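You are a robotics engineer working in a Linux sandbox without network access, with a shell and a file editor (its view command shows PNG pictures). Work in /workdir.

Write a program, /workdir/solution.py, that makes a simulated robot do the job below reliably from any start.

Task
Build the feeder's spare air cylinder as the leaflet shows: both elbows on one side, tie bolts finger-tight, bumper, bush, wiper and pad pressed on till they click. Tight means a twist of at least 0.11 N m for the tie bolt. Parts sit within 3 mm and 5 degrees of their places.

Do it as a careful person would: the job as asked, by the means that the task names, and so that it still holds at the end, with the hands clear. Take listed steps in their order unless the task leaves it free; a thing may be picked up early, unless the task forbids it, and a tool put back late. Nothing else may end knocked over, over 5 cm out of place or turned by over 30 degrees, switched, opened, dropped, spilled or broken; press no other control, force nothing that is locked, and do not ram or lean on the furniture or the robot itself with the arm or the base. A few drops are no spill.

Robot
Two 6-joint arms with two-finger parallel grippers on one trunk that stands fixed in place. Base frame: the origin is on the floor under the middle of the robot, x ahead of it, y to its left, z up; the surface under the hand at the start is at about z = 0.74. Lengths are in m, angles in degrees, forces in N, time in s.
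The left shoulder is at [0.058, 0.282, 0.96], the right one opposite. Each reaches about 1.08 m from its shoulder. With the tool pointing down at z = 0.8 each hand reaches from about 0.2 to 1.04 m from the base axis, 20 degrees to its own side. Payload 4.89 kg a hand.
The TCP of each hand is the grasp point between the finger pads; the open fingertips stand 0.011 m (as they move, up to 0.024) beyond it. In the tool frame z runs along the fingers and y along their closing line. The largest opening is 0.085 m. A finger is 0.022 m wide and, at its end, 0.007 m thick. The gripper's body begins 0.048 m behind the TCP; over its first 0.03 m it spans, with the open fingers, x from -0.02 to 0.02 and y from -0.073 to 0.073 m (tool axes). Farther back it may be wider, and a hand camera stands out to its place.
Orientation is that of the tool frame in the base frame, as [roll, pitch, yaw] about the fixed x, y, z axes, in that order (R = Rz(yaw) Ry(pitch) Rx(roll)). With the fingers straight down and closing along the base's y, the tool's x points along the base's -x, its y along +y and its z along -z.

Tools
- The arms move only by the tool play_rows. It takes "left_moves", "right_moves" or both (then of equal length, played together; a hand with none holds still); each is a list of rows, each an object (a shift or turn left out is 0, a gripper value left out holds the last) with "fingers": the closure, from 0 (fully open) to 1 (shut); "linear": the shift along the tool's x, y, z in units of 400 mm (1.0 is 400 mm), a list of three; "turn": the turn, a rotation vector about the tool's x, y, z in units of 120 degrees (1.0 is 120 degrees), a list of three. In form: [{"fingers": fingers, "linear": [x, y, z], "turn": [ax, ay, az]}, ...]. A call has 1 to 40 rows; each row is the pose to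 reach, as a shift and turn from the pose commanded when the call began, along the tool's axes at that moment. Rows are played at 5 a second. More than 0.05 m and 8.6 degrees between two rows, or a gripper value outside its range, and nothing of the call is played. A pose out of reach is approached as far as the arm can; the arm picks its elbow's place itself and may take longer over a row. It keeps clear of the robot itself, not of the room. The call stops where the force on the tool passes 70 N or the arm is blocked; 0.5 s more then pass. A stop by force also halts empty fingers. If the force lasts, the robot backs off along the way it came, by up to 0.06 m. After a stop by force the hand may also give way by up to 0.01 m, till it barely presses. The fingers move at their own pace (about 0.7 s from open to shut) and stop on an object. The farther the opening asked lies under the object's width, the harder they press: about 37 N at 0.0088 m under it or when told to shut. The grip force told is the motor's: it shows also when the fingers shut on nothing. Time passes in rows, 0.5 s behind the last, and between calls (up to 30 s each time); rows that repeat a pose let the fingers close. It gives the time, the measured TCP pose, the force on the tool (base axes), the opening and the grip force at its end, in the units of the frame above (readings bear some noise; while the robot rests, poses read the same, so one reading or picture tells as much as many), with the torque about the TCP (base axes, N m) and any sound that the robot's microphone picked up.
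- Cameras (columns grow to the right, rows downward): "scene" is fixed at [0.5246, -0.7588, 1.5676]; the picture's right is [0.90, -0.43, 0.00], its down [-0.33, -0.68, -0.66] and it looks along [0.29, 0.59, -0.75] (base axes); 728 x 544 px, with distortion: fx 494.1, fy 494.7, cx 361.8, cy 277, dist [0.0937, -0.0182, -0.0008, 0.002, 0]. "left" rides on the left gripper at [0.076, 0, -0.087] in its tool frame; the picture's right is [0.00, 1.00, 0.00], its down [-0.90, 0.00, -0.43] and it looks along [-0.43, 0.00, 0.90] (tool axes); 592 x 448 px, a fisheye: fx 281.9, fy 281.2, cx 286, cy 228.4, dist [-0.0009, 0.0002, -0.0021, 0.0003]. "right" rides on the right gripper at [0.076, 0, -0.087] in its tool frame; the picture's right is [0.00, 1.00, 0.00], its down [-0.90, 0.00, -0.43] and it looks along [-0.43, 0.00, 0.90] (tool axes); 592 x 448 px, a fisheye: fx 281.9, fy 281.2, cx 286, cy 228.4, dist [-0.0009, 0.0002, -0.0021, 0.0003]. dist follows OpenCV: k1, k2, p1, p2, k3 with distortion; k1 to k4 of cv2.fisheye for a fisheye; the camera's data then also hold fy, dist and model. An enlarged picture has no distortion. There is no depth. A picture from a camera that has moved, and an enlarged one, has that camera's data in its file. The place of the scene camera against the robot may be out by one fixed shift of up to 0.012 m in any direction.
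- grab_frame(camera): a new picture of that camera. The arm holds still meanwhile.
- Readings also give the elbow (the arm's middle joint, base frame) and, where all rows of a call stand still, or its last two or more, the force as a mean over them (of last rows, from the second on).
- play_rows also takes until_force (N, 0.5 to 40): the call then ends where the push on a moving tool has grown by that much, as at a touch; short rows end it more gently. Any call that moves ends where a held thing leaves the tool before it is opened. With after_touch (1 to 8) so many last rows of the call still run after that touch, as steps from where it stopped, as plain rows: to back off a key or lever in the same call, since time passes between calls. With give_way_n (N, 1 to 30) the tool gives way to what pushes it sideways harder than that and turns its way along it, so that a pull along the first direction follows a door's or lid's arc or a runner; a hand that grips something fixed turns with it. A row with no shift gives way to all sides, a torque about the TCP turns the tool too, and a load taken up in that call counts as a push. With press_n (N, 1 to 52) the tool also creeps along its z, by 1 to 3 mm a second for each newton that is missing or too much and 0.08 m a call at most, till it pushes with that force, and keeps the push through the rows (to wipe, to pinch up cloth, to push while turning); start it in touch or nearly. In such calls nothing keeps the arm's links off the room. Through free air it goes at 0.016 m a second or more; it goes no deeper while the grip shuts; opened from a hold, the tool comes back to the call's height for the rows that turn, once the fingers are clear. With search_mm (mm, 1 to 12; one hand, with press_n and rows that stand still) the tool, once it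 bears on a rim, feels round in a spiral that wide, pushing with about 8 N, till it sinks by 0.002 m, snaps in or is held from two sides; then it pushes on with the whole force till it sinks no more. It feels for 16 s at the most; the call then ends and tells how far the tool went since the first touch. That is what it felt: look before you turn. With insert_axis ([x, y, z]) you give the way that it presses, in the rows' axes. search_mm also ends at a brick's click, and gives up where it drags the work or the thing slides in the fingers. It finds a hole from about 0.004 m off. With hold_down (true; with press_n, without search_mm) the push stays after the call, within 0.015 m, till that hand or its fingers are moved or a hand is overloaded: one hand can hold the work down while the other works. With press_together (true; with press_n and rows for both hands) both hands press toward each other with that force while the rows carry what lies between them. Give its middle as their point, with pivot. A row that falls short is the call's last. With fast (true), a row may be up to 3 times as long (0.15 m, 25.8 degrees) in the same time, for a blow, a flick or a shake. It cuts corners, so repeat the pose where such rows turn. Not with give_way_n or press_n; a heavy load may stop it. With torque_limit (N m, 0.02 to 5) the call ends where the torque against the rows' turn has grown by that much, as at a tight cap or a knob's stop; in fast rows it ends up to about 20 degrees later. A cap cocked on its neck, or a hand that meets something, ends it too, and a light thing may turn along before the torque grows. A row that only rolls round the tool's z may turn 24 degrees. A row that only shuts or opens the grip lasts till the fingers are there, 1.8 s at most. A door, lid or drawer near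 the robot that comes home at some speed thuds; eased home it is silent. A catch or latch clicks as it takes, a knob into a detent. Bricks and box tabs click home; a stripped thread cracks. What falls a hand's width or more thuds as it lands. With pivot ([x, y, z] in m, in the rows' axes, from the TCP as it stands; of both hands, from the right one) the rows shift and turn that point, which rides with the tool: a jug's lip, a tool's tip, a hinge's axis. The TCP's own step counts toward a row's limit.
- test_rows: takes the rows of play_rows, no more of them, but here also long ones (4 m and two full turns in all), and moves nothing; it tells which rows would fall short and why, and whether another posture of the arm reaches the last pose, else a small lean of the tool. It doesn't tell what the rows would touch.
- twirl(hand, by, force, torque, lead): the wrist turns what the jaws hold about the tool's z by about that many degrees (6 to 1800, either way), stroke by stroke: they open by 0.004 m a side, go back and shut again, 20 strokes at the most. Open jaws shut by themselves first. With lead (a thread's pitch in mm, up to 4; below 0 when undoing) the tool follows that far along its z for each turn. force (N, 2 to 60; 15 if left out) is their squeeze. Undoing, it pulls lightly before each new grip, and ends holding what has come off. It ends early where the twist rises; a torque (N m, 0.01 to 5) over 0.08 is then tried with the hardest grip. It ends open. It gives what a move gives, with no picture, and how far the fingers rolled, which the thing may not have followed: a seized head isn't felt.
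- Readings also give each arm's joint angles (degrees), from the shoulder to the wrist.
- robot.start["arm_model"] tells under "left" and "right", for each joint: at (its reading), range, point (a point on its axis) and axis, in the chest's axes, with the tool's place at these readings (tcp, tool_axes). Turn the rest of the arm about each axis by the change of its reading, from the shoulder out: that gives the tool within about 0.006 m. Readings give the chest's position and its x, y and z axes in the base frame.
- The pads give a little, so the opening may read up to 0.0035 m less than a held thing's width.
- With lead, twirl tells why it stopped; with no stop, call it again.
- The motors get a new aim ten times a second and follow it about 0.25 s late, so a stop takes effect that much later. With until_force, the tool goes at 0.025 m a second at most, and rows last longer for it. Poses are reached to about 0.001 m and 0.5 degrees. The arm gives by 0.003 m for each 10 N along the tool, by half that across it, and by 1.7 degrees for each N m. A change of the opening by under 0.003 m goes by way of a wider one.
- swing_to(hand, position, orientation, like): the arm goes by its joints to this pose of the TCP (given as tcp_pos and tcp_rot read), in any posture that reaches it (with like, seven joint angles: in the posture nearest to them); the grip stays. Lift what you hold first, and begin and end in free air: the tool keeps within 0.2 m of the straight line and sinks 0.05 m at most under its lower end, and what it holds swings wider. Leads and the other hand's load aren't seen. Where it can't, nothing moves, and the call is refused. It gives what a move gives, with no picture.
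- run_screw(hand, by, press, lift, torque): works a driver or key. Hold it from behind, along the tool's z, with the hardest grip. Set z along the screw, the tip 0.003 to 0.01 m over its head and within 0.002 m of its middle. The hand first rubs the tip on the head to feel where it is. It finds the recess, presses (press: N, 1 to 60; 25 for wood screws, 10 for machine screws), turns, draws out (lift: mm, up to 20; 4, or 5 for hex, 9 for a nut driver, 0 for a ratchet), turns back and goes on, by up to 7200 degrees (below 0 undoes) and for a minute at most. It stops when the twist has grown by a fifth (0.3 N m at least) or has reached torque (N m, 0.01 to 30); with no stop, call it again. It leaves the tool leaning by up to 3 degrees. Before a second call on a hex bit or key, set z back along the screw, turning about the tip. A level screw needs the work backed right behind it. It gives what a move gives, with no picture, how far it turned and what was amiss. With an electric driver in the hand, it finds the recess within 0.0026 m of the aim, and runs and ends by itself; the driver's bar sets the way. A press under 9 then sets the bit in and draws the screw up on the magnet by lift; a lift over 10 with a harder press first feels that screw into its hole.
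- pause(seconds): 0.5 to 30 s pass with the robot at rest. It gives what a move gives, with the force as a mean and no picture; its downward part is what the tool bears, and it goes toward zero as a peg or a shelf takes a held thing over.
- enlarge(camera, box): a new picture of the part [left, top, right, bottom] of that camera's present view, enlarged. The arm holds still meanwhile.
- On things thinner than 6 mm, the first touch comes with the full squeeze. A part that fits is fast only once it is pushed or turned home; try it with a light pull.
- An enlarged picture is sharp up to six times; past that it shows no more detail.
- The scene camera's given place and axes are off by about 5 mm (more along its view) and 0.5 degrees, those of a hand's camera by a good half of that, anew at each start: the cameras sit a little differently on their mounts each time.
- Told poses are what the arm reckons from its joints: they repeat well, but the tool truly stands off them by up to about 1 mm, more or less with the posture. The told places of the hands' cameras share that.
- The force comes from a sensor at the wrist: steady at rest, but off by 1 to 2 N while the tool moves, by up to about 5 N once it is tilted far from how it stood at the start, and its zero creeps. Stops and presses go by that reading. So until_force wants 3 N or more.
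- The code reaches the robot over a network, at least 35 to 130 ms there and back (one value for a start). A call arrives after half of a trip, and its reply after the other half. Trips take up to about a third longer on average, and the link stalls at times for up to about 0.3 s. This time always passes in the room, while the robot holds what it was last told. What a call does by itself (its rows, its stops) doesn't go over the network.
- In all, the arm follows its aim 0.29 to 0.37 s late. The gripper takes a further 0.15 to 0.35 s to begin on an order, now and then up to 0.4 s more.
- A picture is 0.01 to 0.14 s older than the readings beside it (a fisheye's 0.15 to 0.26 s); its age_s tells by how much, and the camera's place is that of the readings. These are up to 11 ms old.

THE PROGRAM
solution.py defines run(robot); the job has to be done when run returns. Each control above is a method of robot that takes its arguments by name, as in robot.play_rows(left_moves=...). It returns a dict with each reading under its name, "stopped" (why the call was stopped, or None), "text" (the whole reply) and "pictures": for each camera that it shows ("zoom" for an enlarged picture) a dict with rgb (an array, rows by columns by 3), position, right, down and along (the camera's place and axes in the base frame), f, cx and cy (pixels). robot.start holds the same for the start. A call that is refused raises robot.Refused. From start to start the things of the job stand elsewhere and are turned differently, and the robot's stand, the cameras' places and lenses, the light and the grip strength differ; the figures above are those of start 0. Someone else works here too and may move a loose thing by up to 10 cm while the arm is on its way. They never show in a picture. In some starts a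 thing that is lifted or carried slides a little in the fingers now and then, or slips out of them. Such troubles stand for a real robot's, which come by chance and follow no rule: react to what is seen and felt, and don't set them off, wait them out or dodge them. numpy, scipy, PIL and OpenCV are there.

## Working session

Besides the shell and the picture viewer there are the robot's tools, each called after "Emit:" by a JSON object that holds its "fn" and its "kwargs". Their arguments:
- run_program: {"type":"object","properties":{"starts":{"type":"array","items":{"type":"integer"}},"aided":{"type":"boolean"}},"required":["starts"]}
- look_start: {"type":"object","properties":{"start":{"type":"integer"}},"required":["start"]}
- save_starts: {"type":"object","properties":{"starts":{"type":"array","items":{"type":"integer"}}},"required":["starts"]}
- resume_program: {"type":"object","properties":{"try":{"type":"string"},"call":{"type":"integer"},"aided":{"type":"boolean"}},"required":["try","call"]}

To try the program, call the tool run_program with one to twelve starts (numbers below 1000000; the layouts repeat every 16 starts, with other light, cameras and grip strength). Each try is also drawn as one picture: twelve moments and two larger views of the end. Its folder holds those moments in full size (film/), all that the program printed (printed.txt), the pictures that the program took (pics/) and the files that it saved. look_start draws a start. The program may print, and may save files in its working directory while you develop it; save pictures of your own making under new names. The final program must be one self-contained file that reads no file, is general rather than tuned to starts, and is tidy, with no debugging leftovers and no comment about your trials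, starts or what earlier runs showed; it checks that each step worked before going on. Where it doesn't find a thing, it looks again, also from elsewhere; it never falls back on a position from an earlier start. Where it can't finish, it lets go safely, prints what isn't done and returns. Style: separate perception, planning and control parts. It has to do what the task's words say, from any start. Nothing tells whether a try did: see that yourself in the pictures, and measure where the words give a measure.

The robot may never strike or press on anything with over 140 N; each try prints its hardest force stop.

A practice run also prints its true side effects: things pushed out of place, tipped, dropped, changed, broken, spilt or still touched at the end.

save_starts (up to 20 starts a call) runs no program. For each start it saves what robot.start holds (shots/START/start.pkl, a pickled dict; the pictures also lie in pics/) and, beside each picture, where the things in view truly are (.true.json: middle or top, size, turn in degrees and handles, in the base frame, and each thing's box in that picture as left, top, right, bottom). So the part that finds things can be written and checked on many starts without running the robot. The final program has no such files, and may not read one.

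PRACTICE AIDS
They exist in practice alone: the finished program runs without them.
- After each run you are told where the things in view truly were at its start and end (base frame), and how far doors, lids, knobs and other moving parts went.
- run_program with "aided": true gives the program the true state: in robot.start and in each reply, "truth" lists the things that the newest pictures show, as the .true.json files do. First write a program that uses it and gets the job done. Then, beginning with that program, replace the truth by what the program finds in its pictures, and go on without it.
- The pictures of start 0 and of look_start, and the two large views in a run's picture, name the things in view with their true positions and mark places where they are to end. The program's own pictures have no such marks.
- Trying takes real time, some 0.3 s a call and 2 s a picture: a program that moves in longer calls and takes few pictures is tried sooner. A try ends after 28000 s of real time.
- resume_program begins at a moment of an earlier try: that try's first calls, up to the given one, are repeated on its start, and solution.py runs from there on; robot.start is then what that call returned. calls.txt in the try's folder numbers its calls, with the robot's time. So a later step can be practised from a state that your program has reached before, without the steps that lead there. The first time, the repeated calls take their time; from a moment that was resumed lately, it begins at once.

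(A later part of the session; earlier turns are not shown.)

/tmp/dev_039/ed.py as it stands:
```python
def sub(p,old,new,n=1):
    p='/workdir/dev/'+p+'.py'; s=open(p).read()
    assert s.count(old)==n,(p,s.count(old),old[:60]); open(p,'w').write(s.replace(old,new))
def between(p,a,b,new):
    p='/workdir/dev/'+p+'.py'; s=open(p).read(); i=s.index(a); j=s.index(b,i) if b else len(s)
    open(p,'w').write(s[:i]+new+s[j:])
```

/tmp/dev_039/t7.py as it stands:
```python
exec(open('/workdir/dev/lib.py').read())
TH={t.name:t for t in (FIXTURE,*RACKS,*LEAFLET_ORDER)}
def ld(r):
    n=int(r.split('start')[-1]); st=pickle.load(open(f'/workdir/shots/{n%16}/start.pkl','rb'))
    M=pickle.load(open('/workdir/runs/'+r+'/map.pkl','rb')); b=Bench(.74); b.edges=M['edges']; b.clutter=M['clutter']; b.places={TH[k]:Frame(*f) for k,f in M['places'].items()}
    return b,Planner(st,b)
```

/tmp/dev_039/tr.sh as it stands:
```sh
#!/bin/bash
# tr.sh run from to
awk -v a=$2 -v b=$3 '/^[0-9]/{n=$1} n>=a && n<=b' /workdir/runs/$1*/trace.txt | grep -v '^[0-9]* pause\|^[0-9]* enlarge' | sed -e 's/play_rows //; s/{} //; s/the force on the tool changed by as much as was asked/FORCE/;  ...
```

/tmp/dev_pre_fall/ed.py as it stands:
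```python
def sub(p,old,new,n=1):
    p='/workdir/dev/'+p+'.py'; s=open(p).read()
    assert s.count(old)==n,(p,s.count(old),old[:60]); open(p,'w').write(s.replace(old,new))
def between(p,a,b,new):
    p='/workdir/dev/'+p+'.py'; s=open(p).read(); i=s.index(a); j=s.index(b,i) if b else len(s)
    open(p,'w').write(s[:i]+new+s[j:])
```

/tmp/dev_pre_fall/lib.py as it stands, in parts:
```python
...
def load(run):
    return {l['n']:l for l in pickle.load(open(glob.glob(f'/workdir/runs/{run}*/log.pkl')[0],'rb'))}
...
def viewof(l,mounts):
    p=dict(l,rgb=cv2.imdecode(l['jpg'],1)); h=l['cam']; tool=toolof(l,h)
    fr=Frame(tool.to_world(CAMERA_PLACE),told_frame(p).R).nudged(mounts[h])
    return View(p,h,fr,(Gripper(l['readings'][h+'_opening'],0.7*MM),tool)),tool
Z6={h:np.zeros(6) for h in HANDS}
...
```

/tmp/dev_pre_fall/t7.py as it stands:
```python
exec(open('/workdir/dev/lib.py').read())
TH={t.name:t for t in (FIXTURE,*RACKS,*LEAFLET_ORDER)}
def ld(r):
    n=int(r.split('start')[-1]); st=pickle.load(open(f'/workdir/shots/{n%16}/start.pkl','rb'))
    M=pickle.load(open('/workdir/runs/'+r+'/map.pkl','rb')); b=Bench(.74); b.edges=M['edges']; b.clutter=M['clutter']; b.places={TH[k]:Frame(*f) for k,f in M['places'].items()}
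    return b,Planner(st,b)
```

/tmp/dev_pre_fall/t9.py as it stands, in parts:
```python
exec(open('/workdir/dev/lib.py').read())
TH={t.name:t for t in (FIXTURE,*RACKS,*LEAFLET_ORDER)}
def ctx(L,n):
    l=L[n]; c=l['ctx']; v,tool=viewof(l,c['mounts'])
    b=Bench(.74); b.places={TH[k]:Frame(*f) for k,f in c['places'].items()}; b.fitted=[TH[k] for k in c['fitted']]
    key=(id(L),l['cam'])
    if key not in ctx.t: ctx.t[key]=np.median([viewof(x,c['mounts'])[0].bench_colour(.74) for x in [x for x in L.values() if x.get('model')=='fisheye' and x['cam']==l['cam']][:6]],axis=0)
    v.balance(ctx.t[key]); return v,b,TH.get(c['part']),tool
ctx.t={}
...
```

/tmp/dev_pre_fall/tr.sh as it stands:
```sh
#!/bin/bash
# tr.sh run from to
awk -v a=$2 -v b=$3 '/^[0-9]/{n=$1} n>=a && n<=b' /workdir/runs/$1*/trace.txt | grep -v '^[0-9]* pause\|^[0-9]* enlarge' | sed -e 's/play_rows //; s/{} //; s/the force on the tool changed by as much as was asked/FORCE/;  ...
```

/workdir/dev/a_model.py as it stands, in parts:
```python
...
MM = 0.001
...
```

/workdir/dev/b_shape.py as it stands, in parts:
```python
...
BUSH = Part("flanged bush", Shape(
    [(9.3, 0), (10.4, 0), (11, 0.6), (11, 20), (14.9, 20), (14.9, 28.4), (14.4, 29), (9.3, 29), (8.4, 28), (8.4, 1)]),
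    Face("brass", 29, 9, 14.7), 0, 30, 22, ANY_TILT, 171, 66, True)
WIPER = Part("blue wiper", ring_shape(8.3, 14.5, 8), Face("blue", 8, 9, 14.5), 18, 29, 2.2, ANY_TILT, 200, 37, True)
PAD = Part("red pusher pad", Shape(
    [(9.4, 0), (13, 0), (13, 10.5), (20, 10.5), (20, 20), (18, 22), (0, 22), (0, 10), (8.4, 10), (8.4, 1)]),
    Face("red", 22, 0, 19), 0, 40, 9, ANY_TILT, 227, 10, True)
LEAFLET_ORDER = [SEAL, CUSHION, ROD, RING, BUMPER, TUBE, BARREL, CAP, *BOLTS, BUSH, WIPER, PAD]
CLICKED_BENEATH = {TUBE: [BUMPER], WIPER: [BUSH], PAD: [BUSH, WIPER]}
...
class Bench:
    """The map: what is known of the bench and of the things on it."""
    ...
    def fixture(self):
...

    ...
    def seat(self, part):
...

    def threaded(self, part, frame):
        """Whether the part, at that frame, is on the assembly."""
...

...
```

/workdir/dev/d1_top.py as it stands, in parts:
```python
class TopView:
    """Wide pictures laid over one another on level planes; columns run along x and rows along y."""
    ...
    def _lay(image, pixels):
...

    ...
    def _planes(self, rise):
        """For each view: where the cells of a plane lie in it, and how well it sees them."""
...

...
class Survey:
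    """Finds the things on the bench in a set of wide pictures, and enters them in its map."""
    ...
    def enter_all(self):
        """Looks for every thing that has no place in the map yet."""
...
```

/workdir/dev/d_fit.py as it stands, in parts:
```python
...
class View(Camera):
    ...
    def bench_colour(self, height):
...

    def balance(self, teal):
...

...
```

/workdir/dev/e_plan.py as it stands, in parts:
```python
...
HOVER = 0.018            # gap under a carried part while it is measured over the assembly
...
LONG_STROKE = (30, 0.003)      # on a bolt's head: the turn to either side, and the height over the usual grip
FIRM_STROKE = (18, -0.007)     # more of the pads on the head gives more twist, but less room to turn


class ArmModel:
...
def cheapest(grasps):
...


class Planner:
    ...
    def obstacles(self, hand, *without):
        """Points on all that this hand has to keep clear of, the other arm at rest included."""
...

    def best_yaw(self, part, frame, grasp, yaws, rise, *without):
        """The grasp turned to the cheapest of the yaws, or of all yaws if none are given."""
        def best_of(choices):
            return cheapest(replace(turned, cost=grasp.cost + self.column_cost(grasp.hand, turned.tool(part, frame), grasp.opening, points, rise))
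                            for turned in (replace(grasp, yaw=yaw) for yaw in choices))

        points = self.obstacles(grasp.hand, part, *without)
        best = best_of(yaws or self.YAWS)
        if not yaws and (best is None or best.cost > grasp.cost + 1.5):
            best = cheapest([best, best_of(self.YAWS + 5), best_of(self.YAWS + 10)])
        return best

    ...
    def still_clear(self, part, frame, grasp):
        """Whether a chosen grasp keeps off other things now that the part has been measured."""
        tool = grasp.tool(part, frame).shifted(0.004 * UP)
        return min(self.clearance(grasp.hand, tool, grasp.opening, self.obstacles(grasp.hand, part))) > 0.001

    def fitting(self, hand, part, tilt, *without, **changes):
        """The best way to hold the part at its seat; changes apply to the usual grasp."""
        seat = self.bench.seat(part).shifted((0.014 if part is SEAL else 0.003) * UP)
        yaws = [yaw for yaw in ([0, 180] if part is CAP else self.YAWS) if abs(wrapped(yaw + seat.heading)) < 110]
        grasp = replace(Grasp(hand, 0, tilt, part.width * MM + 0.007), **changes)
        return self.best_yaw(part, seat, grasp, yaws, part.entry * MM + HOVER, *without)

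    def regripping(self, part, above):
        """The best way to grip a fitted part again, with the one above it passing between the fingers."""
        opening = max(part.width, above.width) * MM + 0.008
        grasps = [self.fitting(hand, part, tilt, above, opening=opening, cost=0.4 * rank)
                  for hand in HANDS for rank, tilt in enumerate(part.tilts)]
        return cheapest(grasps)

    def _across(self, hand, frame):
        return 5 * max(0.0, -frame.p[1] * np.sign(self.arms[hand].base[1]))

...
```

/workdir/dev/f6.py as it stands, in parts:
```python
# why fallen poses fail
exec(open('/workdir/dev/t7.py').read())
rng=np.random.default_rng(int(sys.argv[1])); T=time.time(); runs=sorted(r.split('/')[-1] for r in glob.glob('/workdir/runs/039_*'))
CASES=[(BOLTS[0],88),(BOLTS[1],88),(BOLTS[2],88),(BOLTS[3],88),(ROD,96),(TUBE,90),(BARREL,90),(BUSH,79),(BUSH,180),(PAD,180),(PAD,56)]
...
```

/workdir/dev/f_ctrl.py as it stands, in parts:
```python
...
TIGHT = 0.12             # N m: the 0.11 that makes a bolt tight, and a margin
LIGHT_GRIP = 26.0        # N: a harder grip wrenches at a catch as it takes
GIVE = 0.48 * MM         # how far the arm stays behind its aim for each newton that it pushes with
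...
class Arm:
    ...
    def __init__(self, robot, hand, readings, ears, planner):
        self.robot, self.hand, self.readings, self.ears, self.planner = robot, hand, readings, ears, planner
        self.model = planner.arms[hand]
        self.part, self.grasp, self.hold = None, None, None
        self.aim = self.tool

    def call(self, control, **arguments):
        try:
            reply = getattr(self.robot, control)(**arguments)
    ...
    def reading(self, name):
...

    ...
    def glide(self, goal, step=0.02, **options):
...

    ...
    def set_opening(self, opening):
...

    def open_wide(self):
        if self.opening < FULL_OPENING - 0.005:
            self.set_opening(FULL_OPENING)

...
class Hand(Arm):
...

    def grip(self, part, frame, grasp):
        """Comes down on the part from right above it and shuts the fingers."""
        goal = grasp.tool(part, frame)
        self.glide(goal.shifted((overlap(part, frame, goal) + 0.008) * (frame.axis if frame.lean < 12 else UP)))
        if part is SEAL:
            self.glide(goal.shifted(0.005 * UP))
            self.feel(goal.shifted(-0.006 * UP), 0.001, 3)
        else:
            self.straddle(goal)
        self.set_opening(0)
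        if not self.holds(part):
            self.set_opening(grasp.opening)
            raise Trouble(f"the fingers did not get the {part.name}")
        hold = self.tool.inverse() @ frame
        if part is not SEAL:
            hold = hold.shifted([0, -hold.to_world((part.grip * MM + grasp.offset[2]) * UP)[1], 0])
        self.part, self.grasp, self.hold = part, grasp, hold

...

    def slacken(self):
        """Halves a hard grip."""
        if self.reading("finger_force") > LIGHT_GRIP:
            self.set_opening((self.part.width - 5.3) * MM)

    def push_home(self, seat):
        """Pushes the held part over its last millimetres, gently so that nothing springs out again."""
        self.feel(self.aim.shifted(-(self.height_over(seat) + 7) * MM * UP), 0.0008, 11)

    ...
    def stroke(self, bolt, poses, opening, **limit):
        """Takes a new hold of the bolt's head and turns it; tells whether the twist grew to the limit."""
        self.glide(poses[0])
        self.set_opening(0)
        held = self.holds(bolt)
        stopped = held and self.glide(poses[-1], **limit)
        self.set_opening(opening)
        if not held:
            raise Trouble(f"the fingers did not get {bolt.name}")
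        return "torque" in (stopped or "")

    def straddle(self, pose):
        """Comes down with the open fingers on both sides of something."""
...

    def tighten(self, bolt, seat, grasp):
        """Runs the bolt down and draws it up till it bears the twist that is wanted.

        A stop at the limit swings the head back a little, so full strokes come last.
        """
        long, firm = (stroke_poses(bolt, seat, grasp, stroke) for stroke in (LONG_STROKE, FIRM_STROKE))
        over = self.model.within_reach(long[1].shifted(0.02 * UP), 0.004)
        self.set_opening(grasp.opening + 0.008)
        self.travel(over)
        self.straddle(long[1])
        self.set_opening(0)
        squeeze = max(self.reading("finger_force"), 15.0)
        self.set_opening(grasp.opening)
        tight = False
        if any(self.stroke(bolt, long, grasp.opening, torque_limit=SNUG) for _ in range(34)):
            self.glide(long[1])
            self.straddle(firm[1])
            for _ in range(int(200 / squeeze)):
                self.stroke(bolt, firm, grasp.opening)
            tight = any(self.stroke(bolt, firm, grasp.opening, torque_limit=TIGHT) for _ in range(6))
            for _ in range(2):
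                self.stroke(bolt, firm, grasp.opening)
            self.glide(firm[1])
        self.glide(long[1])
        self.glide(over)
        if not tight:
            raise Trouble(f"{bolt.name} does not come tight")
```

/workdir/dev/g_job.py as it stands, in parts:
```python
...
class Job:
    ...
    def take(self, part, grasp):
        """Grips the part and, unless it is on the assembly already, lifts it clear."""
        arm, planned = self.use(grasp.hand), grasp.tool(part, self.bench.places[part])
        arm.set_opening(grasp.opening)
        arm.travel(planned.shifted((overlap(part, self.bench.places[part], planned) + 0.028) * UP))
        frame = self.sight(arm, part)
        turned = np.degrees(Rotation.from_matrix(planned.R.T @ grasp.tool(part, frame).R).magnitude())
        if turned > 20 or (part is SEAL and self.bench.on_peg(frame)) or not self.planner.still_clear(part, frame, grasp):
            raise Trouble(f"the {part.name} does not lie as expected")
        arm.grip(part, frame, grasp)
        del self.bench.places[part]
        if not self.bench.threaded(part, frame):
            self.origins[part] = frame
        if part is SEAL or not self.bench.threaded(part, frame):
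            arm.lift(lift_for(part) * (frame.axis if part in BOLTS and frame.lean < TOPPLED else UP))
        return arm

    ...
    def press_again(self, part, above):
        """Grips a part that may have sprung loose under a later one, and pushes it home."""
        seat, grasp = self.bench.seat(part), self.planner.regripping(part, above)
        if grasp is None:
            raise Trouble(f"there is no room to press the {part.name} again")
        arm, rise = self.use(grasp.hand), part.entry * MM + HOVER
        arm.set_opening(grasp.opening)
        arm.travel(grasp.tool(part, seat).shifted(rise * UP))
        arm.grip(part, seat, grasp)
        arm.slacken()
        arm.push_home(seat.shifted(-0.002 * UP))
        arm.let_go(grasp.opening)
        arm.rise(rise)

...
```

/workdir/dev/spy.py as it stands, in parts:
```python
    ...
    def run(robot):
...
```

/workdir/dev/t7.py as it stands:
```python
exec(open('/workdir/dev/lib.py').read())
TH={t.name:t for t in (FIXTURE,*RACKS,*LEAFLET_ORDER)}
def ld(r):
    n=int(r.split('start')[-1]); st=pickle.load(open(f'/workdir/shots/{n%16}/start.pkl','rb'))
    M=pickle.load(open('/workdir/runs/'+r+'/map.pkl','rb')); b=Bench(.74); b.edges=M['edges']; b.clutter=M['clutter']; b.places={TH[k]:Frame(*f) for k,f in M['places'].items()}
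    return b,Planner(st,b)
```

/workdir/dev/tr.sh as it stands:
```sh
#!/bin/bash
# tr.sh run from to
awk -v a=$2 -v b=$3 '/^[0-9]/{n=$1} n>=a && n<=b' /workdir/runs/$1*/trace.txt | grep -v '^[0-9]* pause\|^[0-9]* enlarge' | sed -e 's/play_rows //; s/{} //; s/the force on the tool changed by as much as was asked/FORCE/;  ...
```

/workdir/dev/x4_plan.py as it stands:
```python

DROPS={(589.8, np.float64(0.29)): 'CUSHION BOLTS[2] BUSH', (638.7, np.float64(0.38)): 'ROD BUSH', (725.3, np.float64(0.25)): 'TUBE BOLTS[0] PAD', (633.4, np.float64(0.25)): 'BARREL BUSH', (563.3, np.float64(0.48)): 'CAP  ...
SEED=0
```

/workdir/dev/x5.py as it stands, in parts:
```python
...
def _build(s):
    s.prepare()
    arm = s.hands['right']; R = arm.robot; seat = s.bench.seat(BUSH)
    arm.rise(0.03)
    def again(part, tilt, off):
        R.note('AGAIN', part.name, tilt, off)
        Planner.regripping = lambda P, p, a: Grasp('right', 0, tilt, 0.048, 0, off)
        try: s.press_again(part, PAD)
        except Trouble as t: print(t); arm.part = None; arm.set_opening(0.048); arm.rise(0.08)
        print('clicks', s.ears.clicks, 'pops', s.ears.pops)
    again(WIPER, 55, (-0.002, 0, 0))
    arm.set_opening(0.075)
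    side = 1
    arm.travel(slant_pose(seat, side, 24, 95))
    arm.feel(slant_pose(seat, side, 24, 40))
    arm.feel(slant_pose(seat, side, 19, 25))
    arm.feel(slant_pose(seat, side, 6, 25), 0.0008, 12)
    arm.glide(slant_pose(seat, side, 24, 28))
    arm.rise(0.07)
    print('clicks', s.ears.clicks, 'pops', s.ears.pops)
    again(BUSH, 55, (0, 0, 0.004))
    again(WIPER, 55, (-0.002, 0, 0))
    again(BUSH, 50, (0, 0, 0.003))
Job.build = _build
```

Emit:
{"fn": "resume_program", "kwargs": {"try": "039_start48", "call": 1101, "aided": true}}

```text
start 48: the program ran to its end; ended at 2306 s after 46 calls; force stops 0; side effects: none; picture: runs/043_start48/film.png
truly, at the start (base frame, m): green seal middle [0.752, 0.35, 0.76], turned -84.0 degrees; black cushion middle [0.728, -0.164, 0.746], turned -51.0 degrees; piston rod middle [0.866, 0.105, 0.833], turned -145.0 degrees; brown sensing ring middle [0.76, 0.27, 0.762], turned -84.0 degrees; white stop tube middle [0.706, 0.064, 0.751], turned -139.0 degrees; barrel middle [0.92, -0.18, 0.795], turned 167.0 degrees; front cap middle [0.76, -0.509, 0.761], turned 7.0 degrees; orange bumper middle [0.767, 0.201, 0.762], turned -84.0 degrees; flanged bush middle [0.953, -0.372, 0.754], turned -175.0 degrees; blue wiper middle [0.773, 0.141, 0.762], turned -84.0 degrees; red pusher pad middle [0.573, -0.178, 0.751], turned -144.0 degrees; tie bolt middle [0.797, -0.264, 0.831], turned -109.0 degrees; tie bolt middle [0.782, -0.306, 0.831], turned -109.0 degrees; tie bolt middle [0.767, -0.349, 0.831], turned -109.0 degrees; tie bolt middle [0.753, -0.391, 0.831], turned -109.0 degrees; peg board middle [0.762, 0.25, 0.751], turned -84.0 degrees
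truly, at the end (base frame, m): green seal middle [0.775, -0.041, 0.782], turned -74.0 degrees; piston rod middle [0.774, -0.04, 0.883], turned -160.0 degrees; barrel middle [0.775, -0.04, 0.84], turned -162.0 degrees; front cap middle [0.76, -0.039, 0.91], turned -90.0 degrees; flanged bush middle [0.774, -0.04, 0.926], turned -154.0 degrees; blue wiper middle [0.774, -0.04, 0.944], turned -57.0 degrees; red pusher pad middle [0.774, -0.04, 0.978], turned -148.0 degrees; tie bolt middle [0.751, -0.064, 0.86], turned -125.0 degrees; tie bolt middle [0.799, -0.064, 0.86], turned -4.0 degrees; tie bolt middle [0.751, -0.016, 0.86], turned -165.0 degrees
[10] clicks 1 pops 0
[17] clicks 1 pops 1
[26] clicks 2 pops 2
[35] clicks 3 pops 3
[44] clicks 4 pops 4
[45] Not done: the red pusher pad is not fitted.
[46] calls 46 real 72 cpu 1
```

```bash
cd /workdir; dev/tr.sh 043_start48 1 90 150 | sed -e 's/ t=[0-9.]*//; s/ T\[[^]]*\]//' >/dev/null; dev/tr.sh 043_start48 1 90 | sed -e 's/ t=[0-9.]*//; s/ T\[[^]]*\]//' | grep -v 'o=0.0[47][0-9]* g=0.[0-9] $' | cut -c1-170
```

```text
1 r n=2 [0.7744, -0.0394, 1.0509] [-179.6, 15.1, -164.9] F[-0.2, 0.2, -0.9] o=0.0542 g=0.0 
## [1] AGAIN blue wiper 55 (-0.002, 0, 0)
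6 r n=1 [0.7593, -0.0401, 0.9649] [-179.9, 55.0, 180.0] F[-0.4, -0.3, -1.8] o=0.028 g=32.5 
7 r n=1 [0.7593, -0.0401, 0.9649] [-179.9, 55.0, 180.0] F[-0.3, -0.9, -1.8] o=0.028 g=20.0 
8 {'uf': 11} r n=12 [0.7594, -0.0394, 0.9633] [179.7, 55.2, 179.7] F[-0.4, -0.4, -0.6] o=0.028 g=20.5 heard: snap | stopped in row 12: FORCE
## [10] PRINT clicks 1 pops 0
15 {'uf': 12} r n=17 [0.7759, -0.0182, 0.9599] [165.8, -0.1, 179.8] F[-0.7, -11.0, -0.1] o=0.0773 g=6.9 heard: pop
## [17] PRINT clicks 1 pops 1
## [17] AGAIN flanged bush 55 (0, 0, 0.004)
22 r n=1 [0.7617, -0.0392, 0.9596] [179.8, 55.1, 179.9] F[-0.5, 1.5, -1.2] o=0.0287 g=32.4 heard: snap, pop
23 r n=1 [0.7616, -0.0392, 0.9595] [179.7, 55.2, 179.4] F[1.8, 3.1, -2.0] o=0.0287 g=16.7 
24 {'uf': 11} r n=12 [0.7614, -0.0394, 0.9573] [179.2, 55.8, 178.9] F[-0.4, 2.9, 9.2] o=0.0287 g=17.6 
## [26] PRINT clicks 2 pops 2
## [26] AGAIN blue wiper 55 (-0.002, 0, 0)
31 r n=1 [0.7598, -0.04, 0.9652] [179.4, 54.9, 179.6] F[-1.9, 0.2, -2.6] o=0.028 g=33.3 heard: snap, pop
32 r n=1 [0.7598, -0.04, 0.9652] [179.4, 54.9, 179.6] F[-0.6, -0.7, -2.7] o=0.028 g=20.3 
33 {'uf': 11} r n=12 [0.7597, -0.04, 0.9651] [179.3, 55.2, 179.4] F[0.2, -1.2, -1.1] o=0.028 g=20.3 stopped in row 12: FORCE
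## [35] PRINT clicks 3 pops 3
## [35] AGAIN flanged bush 50 (0, 0, 0.003)
40 r n=1 [0.7634, -0.0398, 0.9598] [179.9, 49.9, 179.9] F[-0.6, -0.6, -1.8] o=0.0287 g=32.8 heard: pop
41 r n=1 [0.7634, -0.0398, 0.9598] [179.9, 49.9, 179.9] F[-0.3, -1.0, -1.6] o=0.0287 g=17.3 
42 {'uf': 11} r n=12 [0.7632, -0.0394, 0.9575] [179.6, 50.6, 179.4] F[-2.1, -0.3, 9.4] o=0.0287 g=17.1 heard: snap
## [44] PRINT clicks 4 pops 4
## [45] PRINT Not done: the red pusher pad is not fitted.
46 grab_frame {'camera': 'scene'} taken
## [46] PRINT calls 46 real 72 cpu 1
```

```bash
cd /workdir; export OMP_NUM_THREADS=1; cat > /tmp/e.py <<'EOF'
exec(open('/workdir/dev/ed.py').read())
sub('f_ctrl','''    def grip(self, part, frame, grasp):
''','''    def grip(self, part, frame, grasp, lightly=False):
''')
sub('f_ctrl','''            self.straddle(goal)
        self.set_opening(0)
''','''            self.straddle(goal)
        self.set_opening((part.width - 4) * MM if lightly else 0)
''')
sub('g_job','''        arm.grip(part, seat, grasp)
        arm.slacken()
''','''        arm.grip(part, seat, grasp, lightly=True)
''')
sub('g_job','''        arm.grip(part, frame, grasp)
''','''        arm.grip(part, frame, grasp, lightly=part.clicks and self.bench.threaded(part, frame))
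''')
sub('x5','''    again(BUSH, 55, (0, 0, 0.004))
    again(WIPER, 55, (-0.002, 0, 0))
    again(BUSH, 50, (0, 0, 0.003))
''','''    for k in range(3):
        again(BUSH, 50, (0, 0, 0.003))
        again(WIPER, 55, (-0.002, 0, 0))
''')
EOF
python3 /tmp/e.py; python3 dev/mkres.py 039_start48 1100 x5.py
```

```text
ctx 1100 at_seat red pusher pad 14
```

Emit:
{"fn": "resume_program", "kwargs": {"try": "039_start48", "call": 1101, "aided": true}}

```text
start 48: the program ran to its end; ended at 2344 s after 66 calls; force stops 0; side effects: none; picture: runs/044_start48/film.png
truly, at the start (base frame, m): green seal middle [0.752, 0.35, 0.76], turned -84.0 degrees; black cushion middle [0.728, -0.164, 0.746], turned -51.0 degrees; piston rod middle [0.866, 0.105, 0.833], turned -145.0 degrees; brown sensing ring middle [0.76, 0.27, 0.762], turned -84.0 degrees; white stop tube middle [0.706, 0.064, 0.751], turned -139.0 degrees; barrel middle [0.92, -0.18, 0.795], turned 167.0 degrees; front cap middle [0.76, -0.509, 0.761], turned 7.0 degrees; orange bumper middle [0.767, 0.201, 0.762], turned -84.0 degrees; flanged bush middle [0.953, -0.372, 0.754], turned -175.0 degrees; blue wiper middle [0.773, 0.141, 0.762], turned -84.0 degrees; red pusher pad middle [0.573, -0.178, 0.751], turned -144.0 degrees; tie bolt middle [0.797, -0.264, 0.831], turned -109.0 degrees; tie bolt middle [0.782, -0.306, 0.831], turned -109.0 degrees; tie bolt middle [0.767, -0.349, 0.831], turned -109.0 degrees; tie bolt middle [0.753, -0.391, 0.831], turned -109.0 degrees; peg board middle [0.762, 0.25, 0.751], turned -84.0 degrees
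truly, at the end (base frame, m): green seal middle [0.775, -0.041, 0.782], turned -74.0 degrees; piston rod middle [0.774, -0.04, 0.883], turned -161.0 degrees; barrel middle [0.775, -0.04, 0.84], turned -162.0 degrees; front cap middle [0.76, -0.039, 0.91], turned -90.0 degrees; flanged bush middle [0.774, -0.04, 0.926], turned -152.0 degrees; blue wiper middle [0.774, -0.04, 0.944], turned -55.0 degrees; red pusher pad middle [0.774, -0.04, 0.978], turned -149.0 degrees; tie bolt middle [0.751, -0.064, 0.86], turned -125.0 degrees; tie bolt middle [0.799, -0.064, 0.86], turned -4.0 degrees; tie bolt middle [0.751, -0.016, 0.86], turned -165.0 degrees
[9] clicks 1 pops 0
[16] clicks 1 pops 1
[24] clicks 2 pops 1
[32] clicks 2 pops 1
[40] clicks 2 pops 1
[48] clicks 2 pops 1
[56] clicks 2 pops 1
[64] clicks 2 pops 1
[65] Not done: the red pusher pad is not fitted.
[66] calls 66 real 122 cpu 1
```

```bash
cd /workdir; dev/tr.sh 044_start48 1 90 | sed -e 's/ t=[0-9.]*//; s/ T\[[^]]*\]//' | grep -v 'o=0.0[47][0-9]* g=0.[0-9] $' | grep -v PRINT | cut -c1-150
```

```text
1 r n=2 [0.7744, -0.0394, 1.0508] [-179.6, 15.1, -164.8] F[-0.3, 0.1, -0.9] o=0.0542 g=0.0 
## [1] AGAIN blue wiper 55 (-0.002, 0, 0)
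6 r n=1 [0.7594, -0.0399, 0.9651] [-180.0, 55.0, 179.9] F[-0.6, -0.9, -2.1] o=0.028 g=12.9 
7 {'uf': 11} r n=12 [0.7597, -0.0394, 0.962] [179.8, 55.2, 179.8] F[0.0, -0.6, -1.5] o=0.028 g=13.2 heard: snap | stopped in row 12: FORCE
14 {'uf': 12} r n=17 [0.7754, -0.0181, 0.9602] [165.7, 0.1, 179.8] F[-0.1, -11.2, -0.2] o=0.0777 g=6.5 heard: pop
## [16] AGAIN flanged bush 50 (0, 0, 0.003)
21 r n=1 [0.7637, -0.0401, 0.9598] [180.0, 49.8, 179.9] F[-0.3, -0.1, -2.2] o=0.029 g=12.0 
22 {'uf': 11} r n=12 [0.7634, -0.0397, 0.9556] [179.7, 50.4, 179.5] F[-0.8, -0.6, 6.3] o=0.0287 g=13.1 heard: snap
## [24] AGAIN blue wiper 55 (-0.002, 0, 0)
29 r n=1 [0.7593, -0.0395, 0.9652] [-179.7, 54.8, -179.8] F[0.1, -0.5, -2.0] o=0.028 g=11.5 
30 {'uf': 11} r n=12 [0.7592, -0.0396, 0.9622] [179.9, 55.5, 179.9] F[-2.3, 0.0, 9.0] o=0.028 g=14.8 
## [32] AGAIN flanged bush 50 (0, 0, 0.003)
37 r n=1 [0.764, -0.0393, 0.9599] [179.7, 49.6, 179.8] F[-0.5, -0.9, -2.0] o=0.0287 g=11.9 
38 {'uf': 11} r n=12 [0.7634, -0.0397, 0.9555] [179.8, 50.3, 179.7] F[-0.7, -0.3, 6.4] o=0.0287 g=12.2 
## [40] AGAIN blue wiper 55 (-0.002, 0, 0)
45 r n=1 [0.7597, -0.0396, 0.9649] [-179.8, 54.8, -179.9] F[-0.9, -1.1, -1.8] o=0.0283 g=14.8 
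46 {'uf': 11} r n=12 [0.7598, -0.0399, 0.964] [179.8, 55.3, 179.8] F[-0.5, -1.1, -1.2] o=0.0283 g=14.9 stopped in row 12: FORCE
## [48] AGAIN flanged bush 50 (0, 0, 0.003)
53 r n=1 [0.7634, -0.0396, 0.9599] [-180.0, 49.9, -179.9] F[-3.0, 0.7, -2.1] o=0.0287 g=12.7 
54 {'uf': 11} r n=12 [0.7634, -0.0397, 0.9565] [179.6, 50.5, 179.7] F[-1.9, 0.3, 7.4] o=0.0287 g=12.7 
## [56] AGAIN blue wiper 55 (-0.002, 0, 0)
61 r n=1 [0.7598, -0.0396, 0.9651] [179.9, 54.9, 179.9] F[-0.5, -1.0, -2.1] o=0.0283 g=14.4 
62 {'uf': 11} r n=12 [0.7597, -0.0396, 0.9648] [179.8, 55.1, 179.9] F[-1.8, -0.2, -1.7] o=0.0283 g=13.8 stopped in row 11: FORCE
66 grab_frame {'camera': 'scene'} taken
```

```bash
cd /workdir; export OMP_NUM_THREADS=1; cat > /tmp/e.py <<'EOF'
exec(open('/workdir/dev/ed.py').read())
sub('e_plan','yaws, rise, *without):','yaws, rise):')
sub('e_plan','self.obstacles(grasp.hand, part, *without)','self.obstacles(grasp.hand, part)')
sub('e_plan','def fitting(self, hand, part, tilt, *without, **changes):','def fitting(self, hand, part, tilt, **changes):')
sub('e_plan','yaws, part.entry * MM + HOVER, *without)','yaws, part.entry * MM + HOVER)')
between('e_plan','    def regripping(','    def _across(','''    def regripping(self, part, above):
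        """The best way to grip a fitted part again, past one that sits above it."""
        opening = max(part.width, above.width) * MM + 0.01
        ways = [UNDER_PAD[part]] if above is PAD else [(tilt, (0, 0, 0)) for tilt in part.tilts]
        return cheapest(self.fitting(hand, part, tilt, opening=opening, offset=offset, cost=0.4 * rank)
                        for hand in HANDS for rank, (tilt, offset) in enumerate(ways))

''')
sub('e_plan','''but less room to turn
''','''but less room to turn
UNDER_PAD = {BUSH: (50, (0, 0, 0.003)), WIPER: (55, (-0.002, 0, 0))}      # tilts and offsets that miss the pad's rim
''')
sub('f_ctrl','LIGHT_GRIP = 26.0        # N: a harder grip wrenches at a catch as it takes','LIGHT_GRIP = 15.0        # N: enough to push a part home; a hard grip wrenches at the catches')
sub('f_ctrl','''        self.aim = self.tool

    def call(''','''        self.aim = self.tool
        self.squeeze = 2 * LIGHT_GRIP

    def call(''')
sub('f_ctrl','''    def open_wide(self):''','''    def shut(self):
        self.set_opening(0)
        self.squeeze = max(self.reading("finger_force"), LIGHT_GRIP)

    def shut_lightly(self, part):
        """The squeeze grows with the opening asked for, and is full at 8.8 mm under the part's width."""
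        self.set_opening((part.width - 1 - 8.8 * LIGHT_GRIP / self.squeeze) * MM)

    def open_wide(self):''')
sub('f_ctrl','''        self.set_opening((part.width - 4) * MM if lightly else 0)
''','''        if lightly:
            self.shut_lightly(part)
        else:
            self.shut()
''')
between('f_ctrl','    def slacken(self):','    def push_home','''    def slacken(self):
        if self.reading("finger_force") > 1.7 * LIGHT_GRIP:
            self.shut_lightly(self.part)

''')
sub('f_ctrl','''        self.glide(poses[0])
        self.set_opening(0)
''','''        self.glide(poses[0])
        self.shut()
''')
sub('f_ctrl','''        self.set_opening(0)
        squeeze = max(self.reading("finger_force"), 15.0)
''','''        self.shut()
''')
sub('f_ctrl','int(200 / squeeze)','int(200 / self.squeeze)')
EOF
python3 /tmp/e.py; cat > /tmp/t.py <<'EOF'
exec(open('/workdir/dev/t7.py').read())
for r in sorted(r.split('/')[-1] for r in glob.glob('/workdir/runs/039_*'))[1::2]:
    out=[]
    for above,bs in CLICKED_BENEATH.items():
        b,P=ld(r)
        for p in LEAFLET_ORDER[:LEAFLET_ORDER.index(above)+1]: b.places[p]=b.seat(p); b.fitted.add(p)
        for p in bs:
            g=P.regripping(p,above); out.append(g and f'{g.hand[0]} y{g.yaw} t{g.tilt} {g.cost:.1f}')
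    print(r,b.fixture.p.round(2),out)
EOF
python3 /tmp/t.py;  T() { dev/tr.sh "$@" | sed -e 's/ t=[0-9.]*//; s/ T\[[^]]*\]//; s/np.int64//g; s/np.float64//g'; }; T 041_start21 577 584 200; T 041_start21 621 631 200; grep -B3 -A12 ' tighten' runs/039_start45/trace.txt | grep -o 'g=[1-9][0-9].[0-9]' | tr '\n' ' '
```

```text
039_start45 [0.62 0.06 0.74] ['l y-15 t45 0.2', 'l y0 t0 0.8', 'l y0 t50 1.7', 'l y0 t55 0.7']
039_start48 [ 0.77 -0.04  0.74] ['r y15 t45 0.2', 'r y0 t0 0.8', 'r y0 t50 1.7', 'r y0 t55 0.7']
039_start50 [0.68 0.06 0.74] ['l y-15 t45 0.2', 'l y0 t0 0.8', 'l y0 t50 1.7', 'l y0 t55 0.7']
039_start55 [ 0.83 -0.04  0.74] ['r y15 t45 0.2', 'r y0 t15 1.8', 'r y0 t50 1.7', 'r y0 t55 0.7']
039_start58 [ 0.72 -0.04  0.74] ['r y15 t45 0.2', 'r y0 t0 0.8', 'r y0 t50 1.7', 'r y0 t55 0.7']
039_start75 [ 0.62 -0.05  0.74] ['l y-15 t45 0.2', 'r y0 t0 0.8', 'r y0 t50 1.7', 'r y0 t55 0.7']
## [578] EXAMINE red pusher pad [0.937, -0.174, 0.751] mid=[0.938, -0.173, 0.751] lean=0 head=101 ([0.938, -0.173, 0.751], 0)
579 r n=1 [0.9239, -0.2399, 0.9528] [179.9, 0.1, -80.1] F[-1.1, -0.5, -1.5] o=0.054 g=0.1 
580 r n=22 [0.9344, -0.1748, 0.8146] [-179.7, 35.1, -153.5] F[-0.6, -2.3, -0.9] o=0.054 g=0.2 
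## [582]  seen red pusher pad r [27. 35. -0.] d=[0.32 0.31 0.23] r=[-0.   -0.   -0.01] 0.79 ([0.938, -0.173, 0.751], 0.74, 0)
583 r n=1 [0.9338, -0.1753, 0.7979] [-179.5, 35.2, -153.4] F[-1.3, -1.1, 2.7] o=0.0545 g=0.0 
584 {'uf': 4.5} r n=6 [0.9333, -0.1751, 0.7956] [-179.6, 35.1, -153.7] F[-2.6, -0.8, 0.7] o=0.0545 g=0.0 stopped in row 3: FORCE
## [584] PRINT Trying again: the fingers met something on their way down.
621 r n=6 [0.9236, -0.2394, 0.9529] [180.0, 0.0, -79.7] F[-0.4, -0.5, -1.1] o=0.0848 g=0.0 
## [623] EXAMINE red pusher pad [0.938, -0.174, 0.751] mid=[0.938, -0.173, 0.751] lean=0 head=-1 ([0.938, -0.173, 0.751], 0)
624 r n=1 [0.9236, -0.2394, 0.9532] [180.0, 0.0, -79.7] F[-0.1, -0.3, -1.8] o=0.054 g=0.1 
625 r n=21 [0.9369, -0.1748, 0.8149] [179.8, 25.0, -146.4] F[-0.3, -1.6, -0.9] o=0.054 g=0.0 
## [627]  seen red pusher pad r [34. 25.  0.] d=[-0.29 -0.12 -0.13] r=[ 0. -0.  0.] 0.95 ([0.938, -0.173, 0.751], 0.74, 0)
628 r n=1 [0.9363, -0.1745, 0.7987] [-179.9, 25.0, -146.5] F[-1.8, -1.7, 3.4] o=0.0548 g=0.4 
629 {'uf': 4.5} r n=7 [0.9373, -0.1742, 0.7744] [-179.5, 25.2, -146.3] F[0.6, -2.1, 4.3] o=0.0572 g=1.2 
630 r n=1 [0.9367, -0.1741, 0.777] [-179.5, 25.0, -146.0] F[-0.7, -1.4, 3.3] o=0.0232 g=21.7 stopped in row 1: the held thing left the tool (sync)
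631 r n=1 [0.9359, -0.1738, 0.777] [-179.7, 24.9, -146.2] F[-2.3, 0.2, -0.3] o=0.0555 g=0.1 
## [631] PRINT Trying again: the fingers did not get the red pusher pad.
g=32.6 g=32.3 g=33.1 g=32.7 g=33.0 g=32.4 g=32.5 g=33.0 g=33.2 g=32.7 g=32.9 g=33.5 g=32.9 g=33.0 g=32.7 
```

```bash
cd /workdir; rm -f pics/m.png; python3 - <<'EOF'
import pickle,cv2,numpy as np
def get(run,n,w=450):
    L={l['n']:l for l in pickle.load(open(f'/workdir/runs/{run}/log.pkl','rb'))}
    n=min(k for k in L if k>=n); l=L[n]
    i=cv2.imdecode(l['jpg'],1)[...,::-1]; i=(255*(i/255.)**0.8).astype(np.uint8)
    if l['cam']!='scene': i=i[::-1,::-1]
    i=cv2.resize(i,(w,w*3//4 if 0 else w),interpolation=cv2.INTER_AREA); cv2.putText(i,run[-2:]+':'+str(n),(3,16),0,0.55,(0,255,255),1); return i
cv2.imwrite('pics/m.png',np.vstack([np.hstack([get('041_start21',582),get('041_start21',722),get('041_start22',1081)]),np.hstack([get('041_start25',356),get('041_start27',392),get('041_start24',1012)])]))
EOF
```

```text
(no output)
```

View /workdir/pics/m.png

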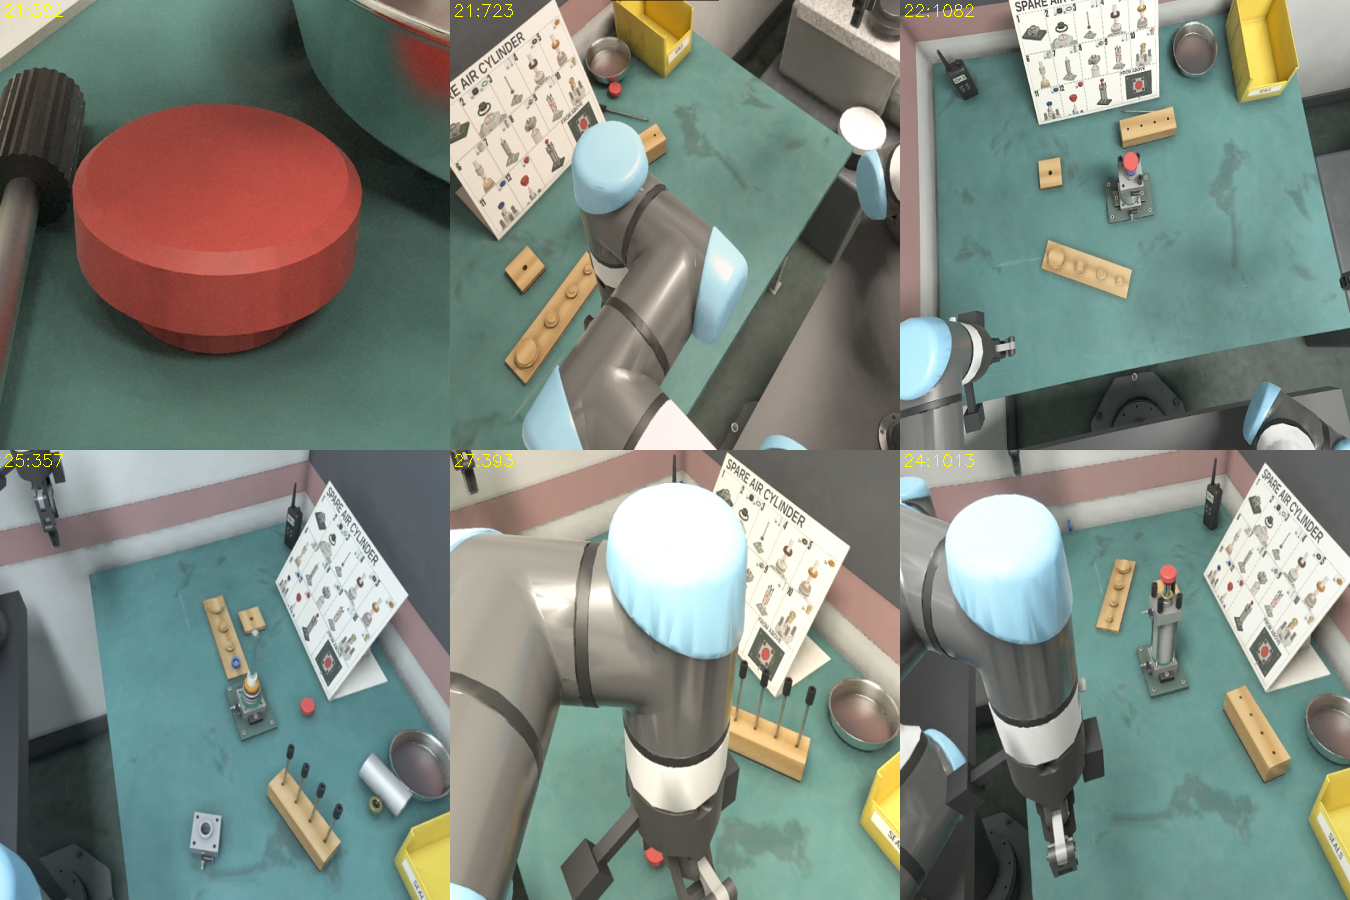

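```bash
cd /workdir; export OMP_NUM_THREADS=1; cat dev/fl.py | head -20; cat > dev/t14.py <<'EOF'
# top view with clutter: t14.py RUN:firstcall ...
import sys
args=sys.argv[1:]
exec(open('/workdir/dev/t7.py').read())
def survey_at(L,n0,b,mounts=Z6):
    vs=[viewof(l,mounts)[0] for n,l in L.items() if n>=n0 and l.get('model')=='fisheye' and 'ctx' not in l][:6]
    for v in vs: v.balance(np.median([w.bench_colour(.74) for w in vs if w.hand==v.hand],axis=0))
    return Survey(vs,b)
def top_rgb(S,rise=0.0):
    t,w=0,.001
    for v,px,wt in S.top._planes(rise): t=t+S.top._lay(v.rgb,px)*wt[...,None]**3; w=w+wt**3
    return (t/w[...,None]).clip(0,255).astype(np.uint8)[...,::-1].copy()
if __name__=='__main__' and args and ':' in args[0]:
  ims=[]
  for a in args:
    r,n0=a.split(':'); L=load(r); b=Bench(.74); S=survey_at(L,int(n0),b); S.enter_all()
    im=top_rgb(S); im[~S.top.bare]=im[~S.top.bare]*.6+np.array([80,0,80])
    for p in b.clutter:
        c=((p[:2]-TopView.CORNER)/TopView.CELL).astype(int); cv2.circle(im,tuple(map(int,c)),1,(0,0,255),-1)
    ims.append(im[50:-50,200:])
  cv2.imwrite('/workdir/pics/m.png',np.hstack(ims))
EOF
rm -f pics/m.png; python3 dev/t14.py 041_start21:0 041_start22:0 041_start25:0 041_start16:0 041_start19:0
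```

```text
exec(open('/workdir/dev/t9.py').read())
RUNS=sorted(r.split('/')[-1] for r in glob.glob('/workdir/runs/040_*'))
def cases(run):
    L=load(run); out=[]
    for n,l in L.items():
        c=l.get('ctx')
        if c and c['kind']=='examine':
            if not out or out[-1][1]['centre']!=c['true']['centre']: out.append((TH[c['part']],c['true'],[]))
            out[-1][2].append(n)
    ctx.t.clear()
    return L,out
def tops(L,mounts):
    ns=[n for n in L if L[n].get('model')=='fisheye']
    out=[]
    for sel in (ns[:6],ns[-6:]):
        V=[viewof(L[n],mounts)[0] for n in sel]
        teal={h:np.median([viewof(L[n],mounts)[0].bench_colour(.74) for n in ns[:6] if L[n]['cam']==h],axis=0) for h in HANDS}
        for v in V: v.balance(teal[v.hand])
        out.append(TopView(V,.74))
    return out
```

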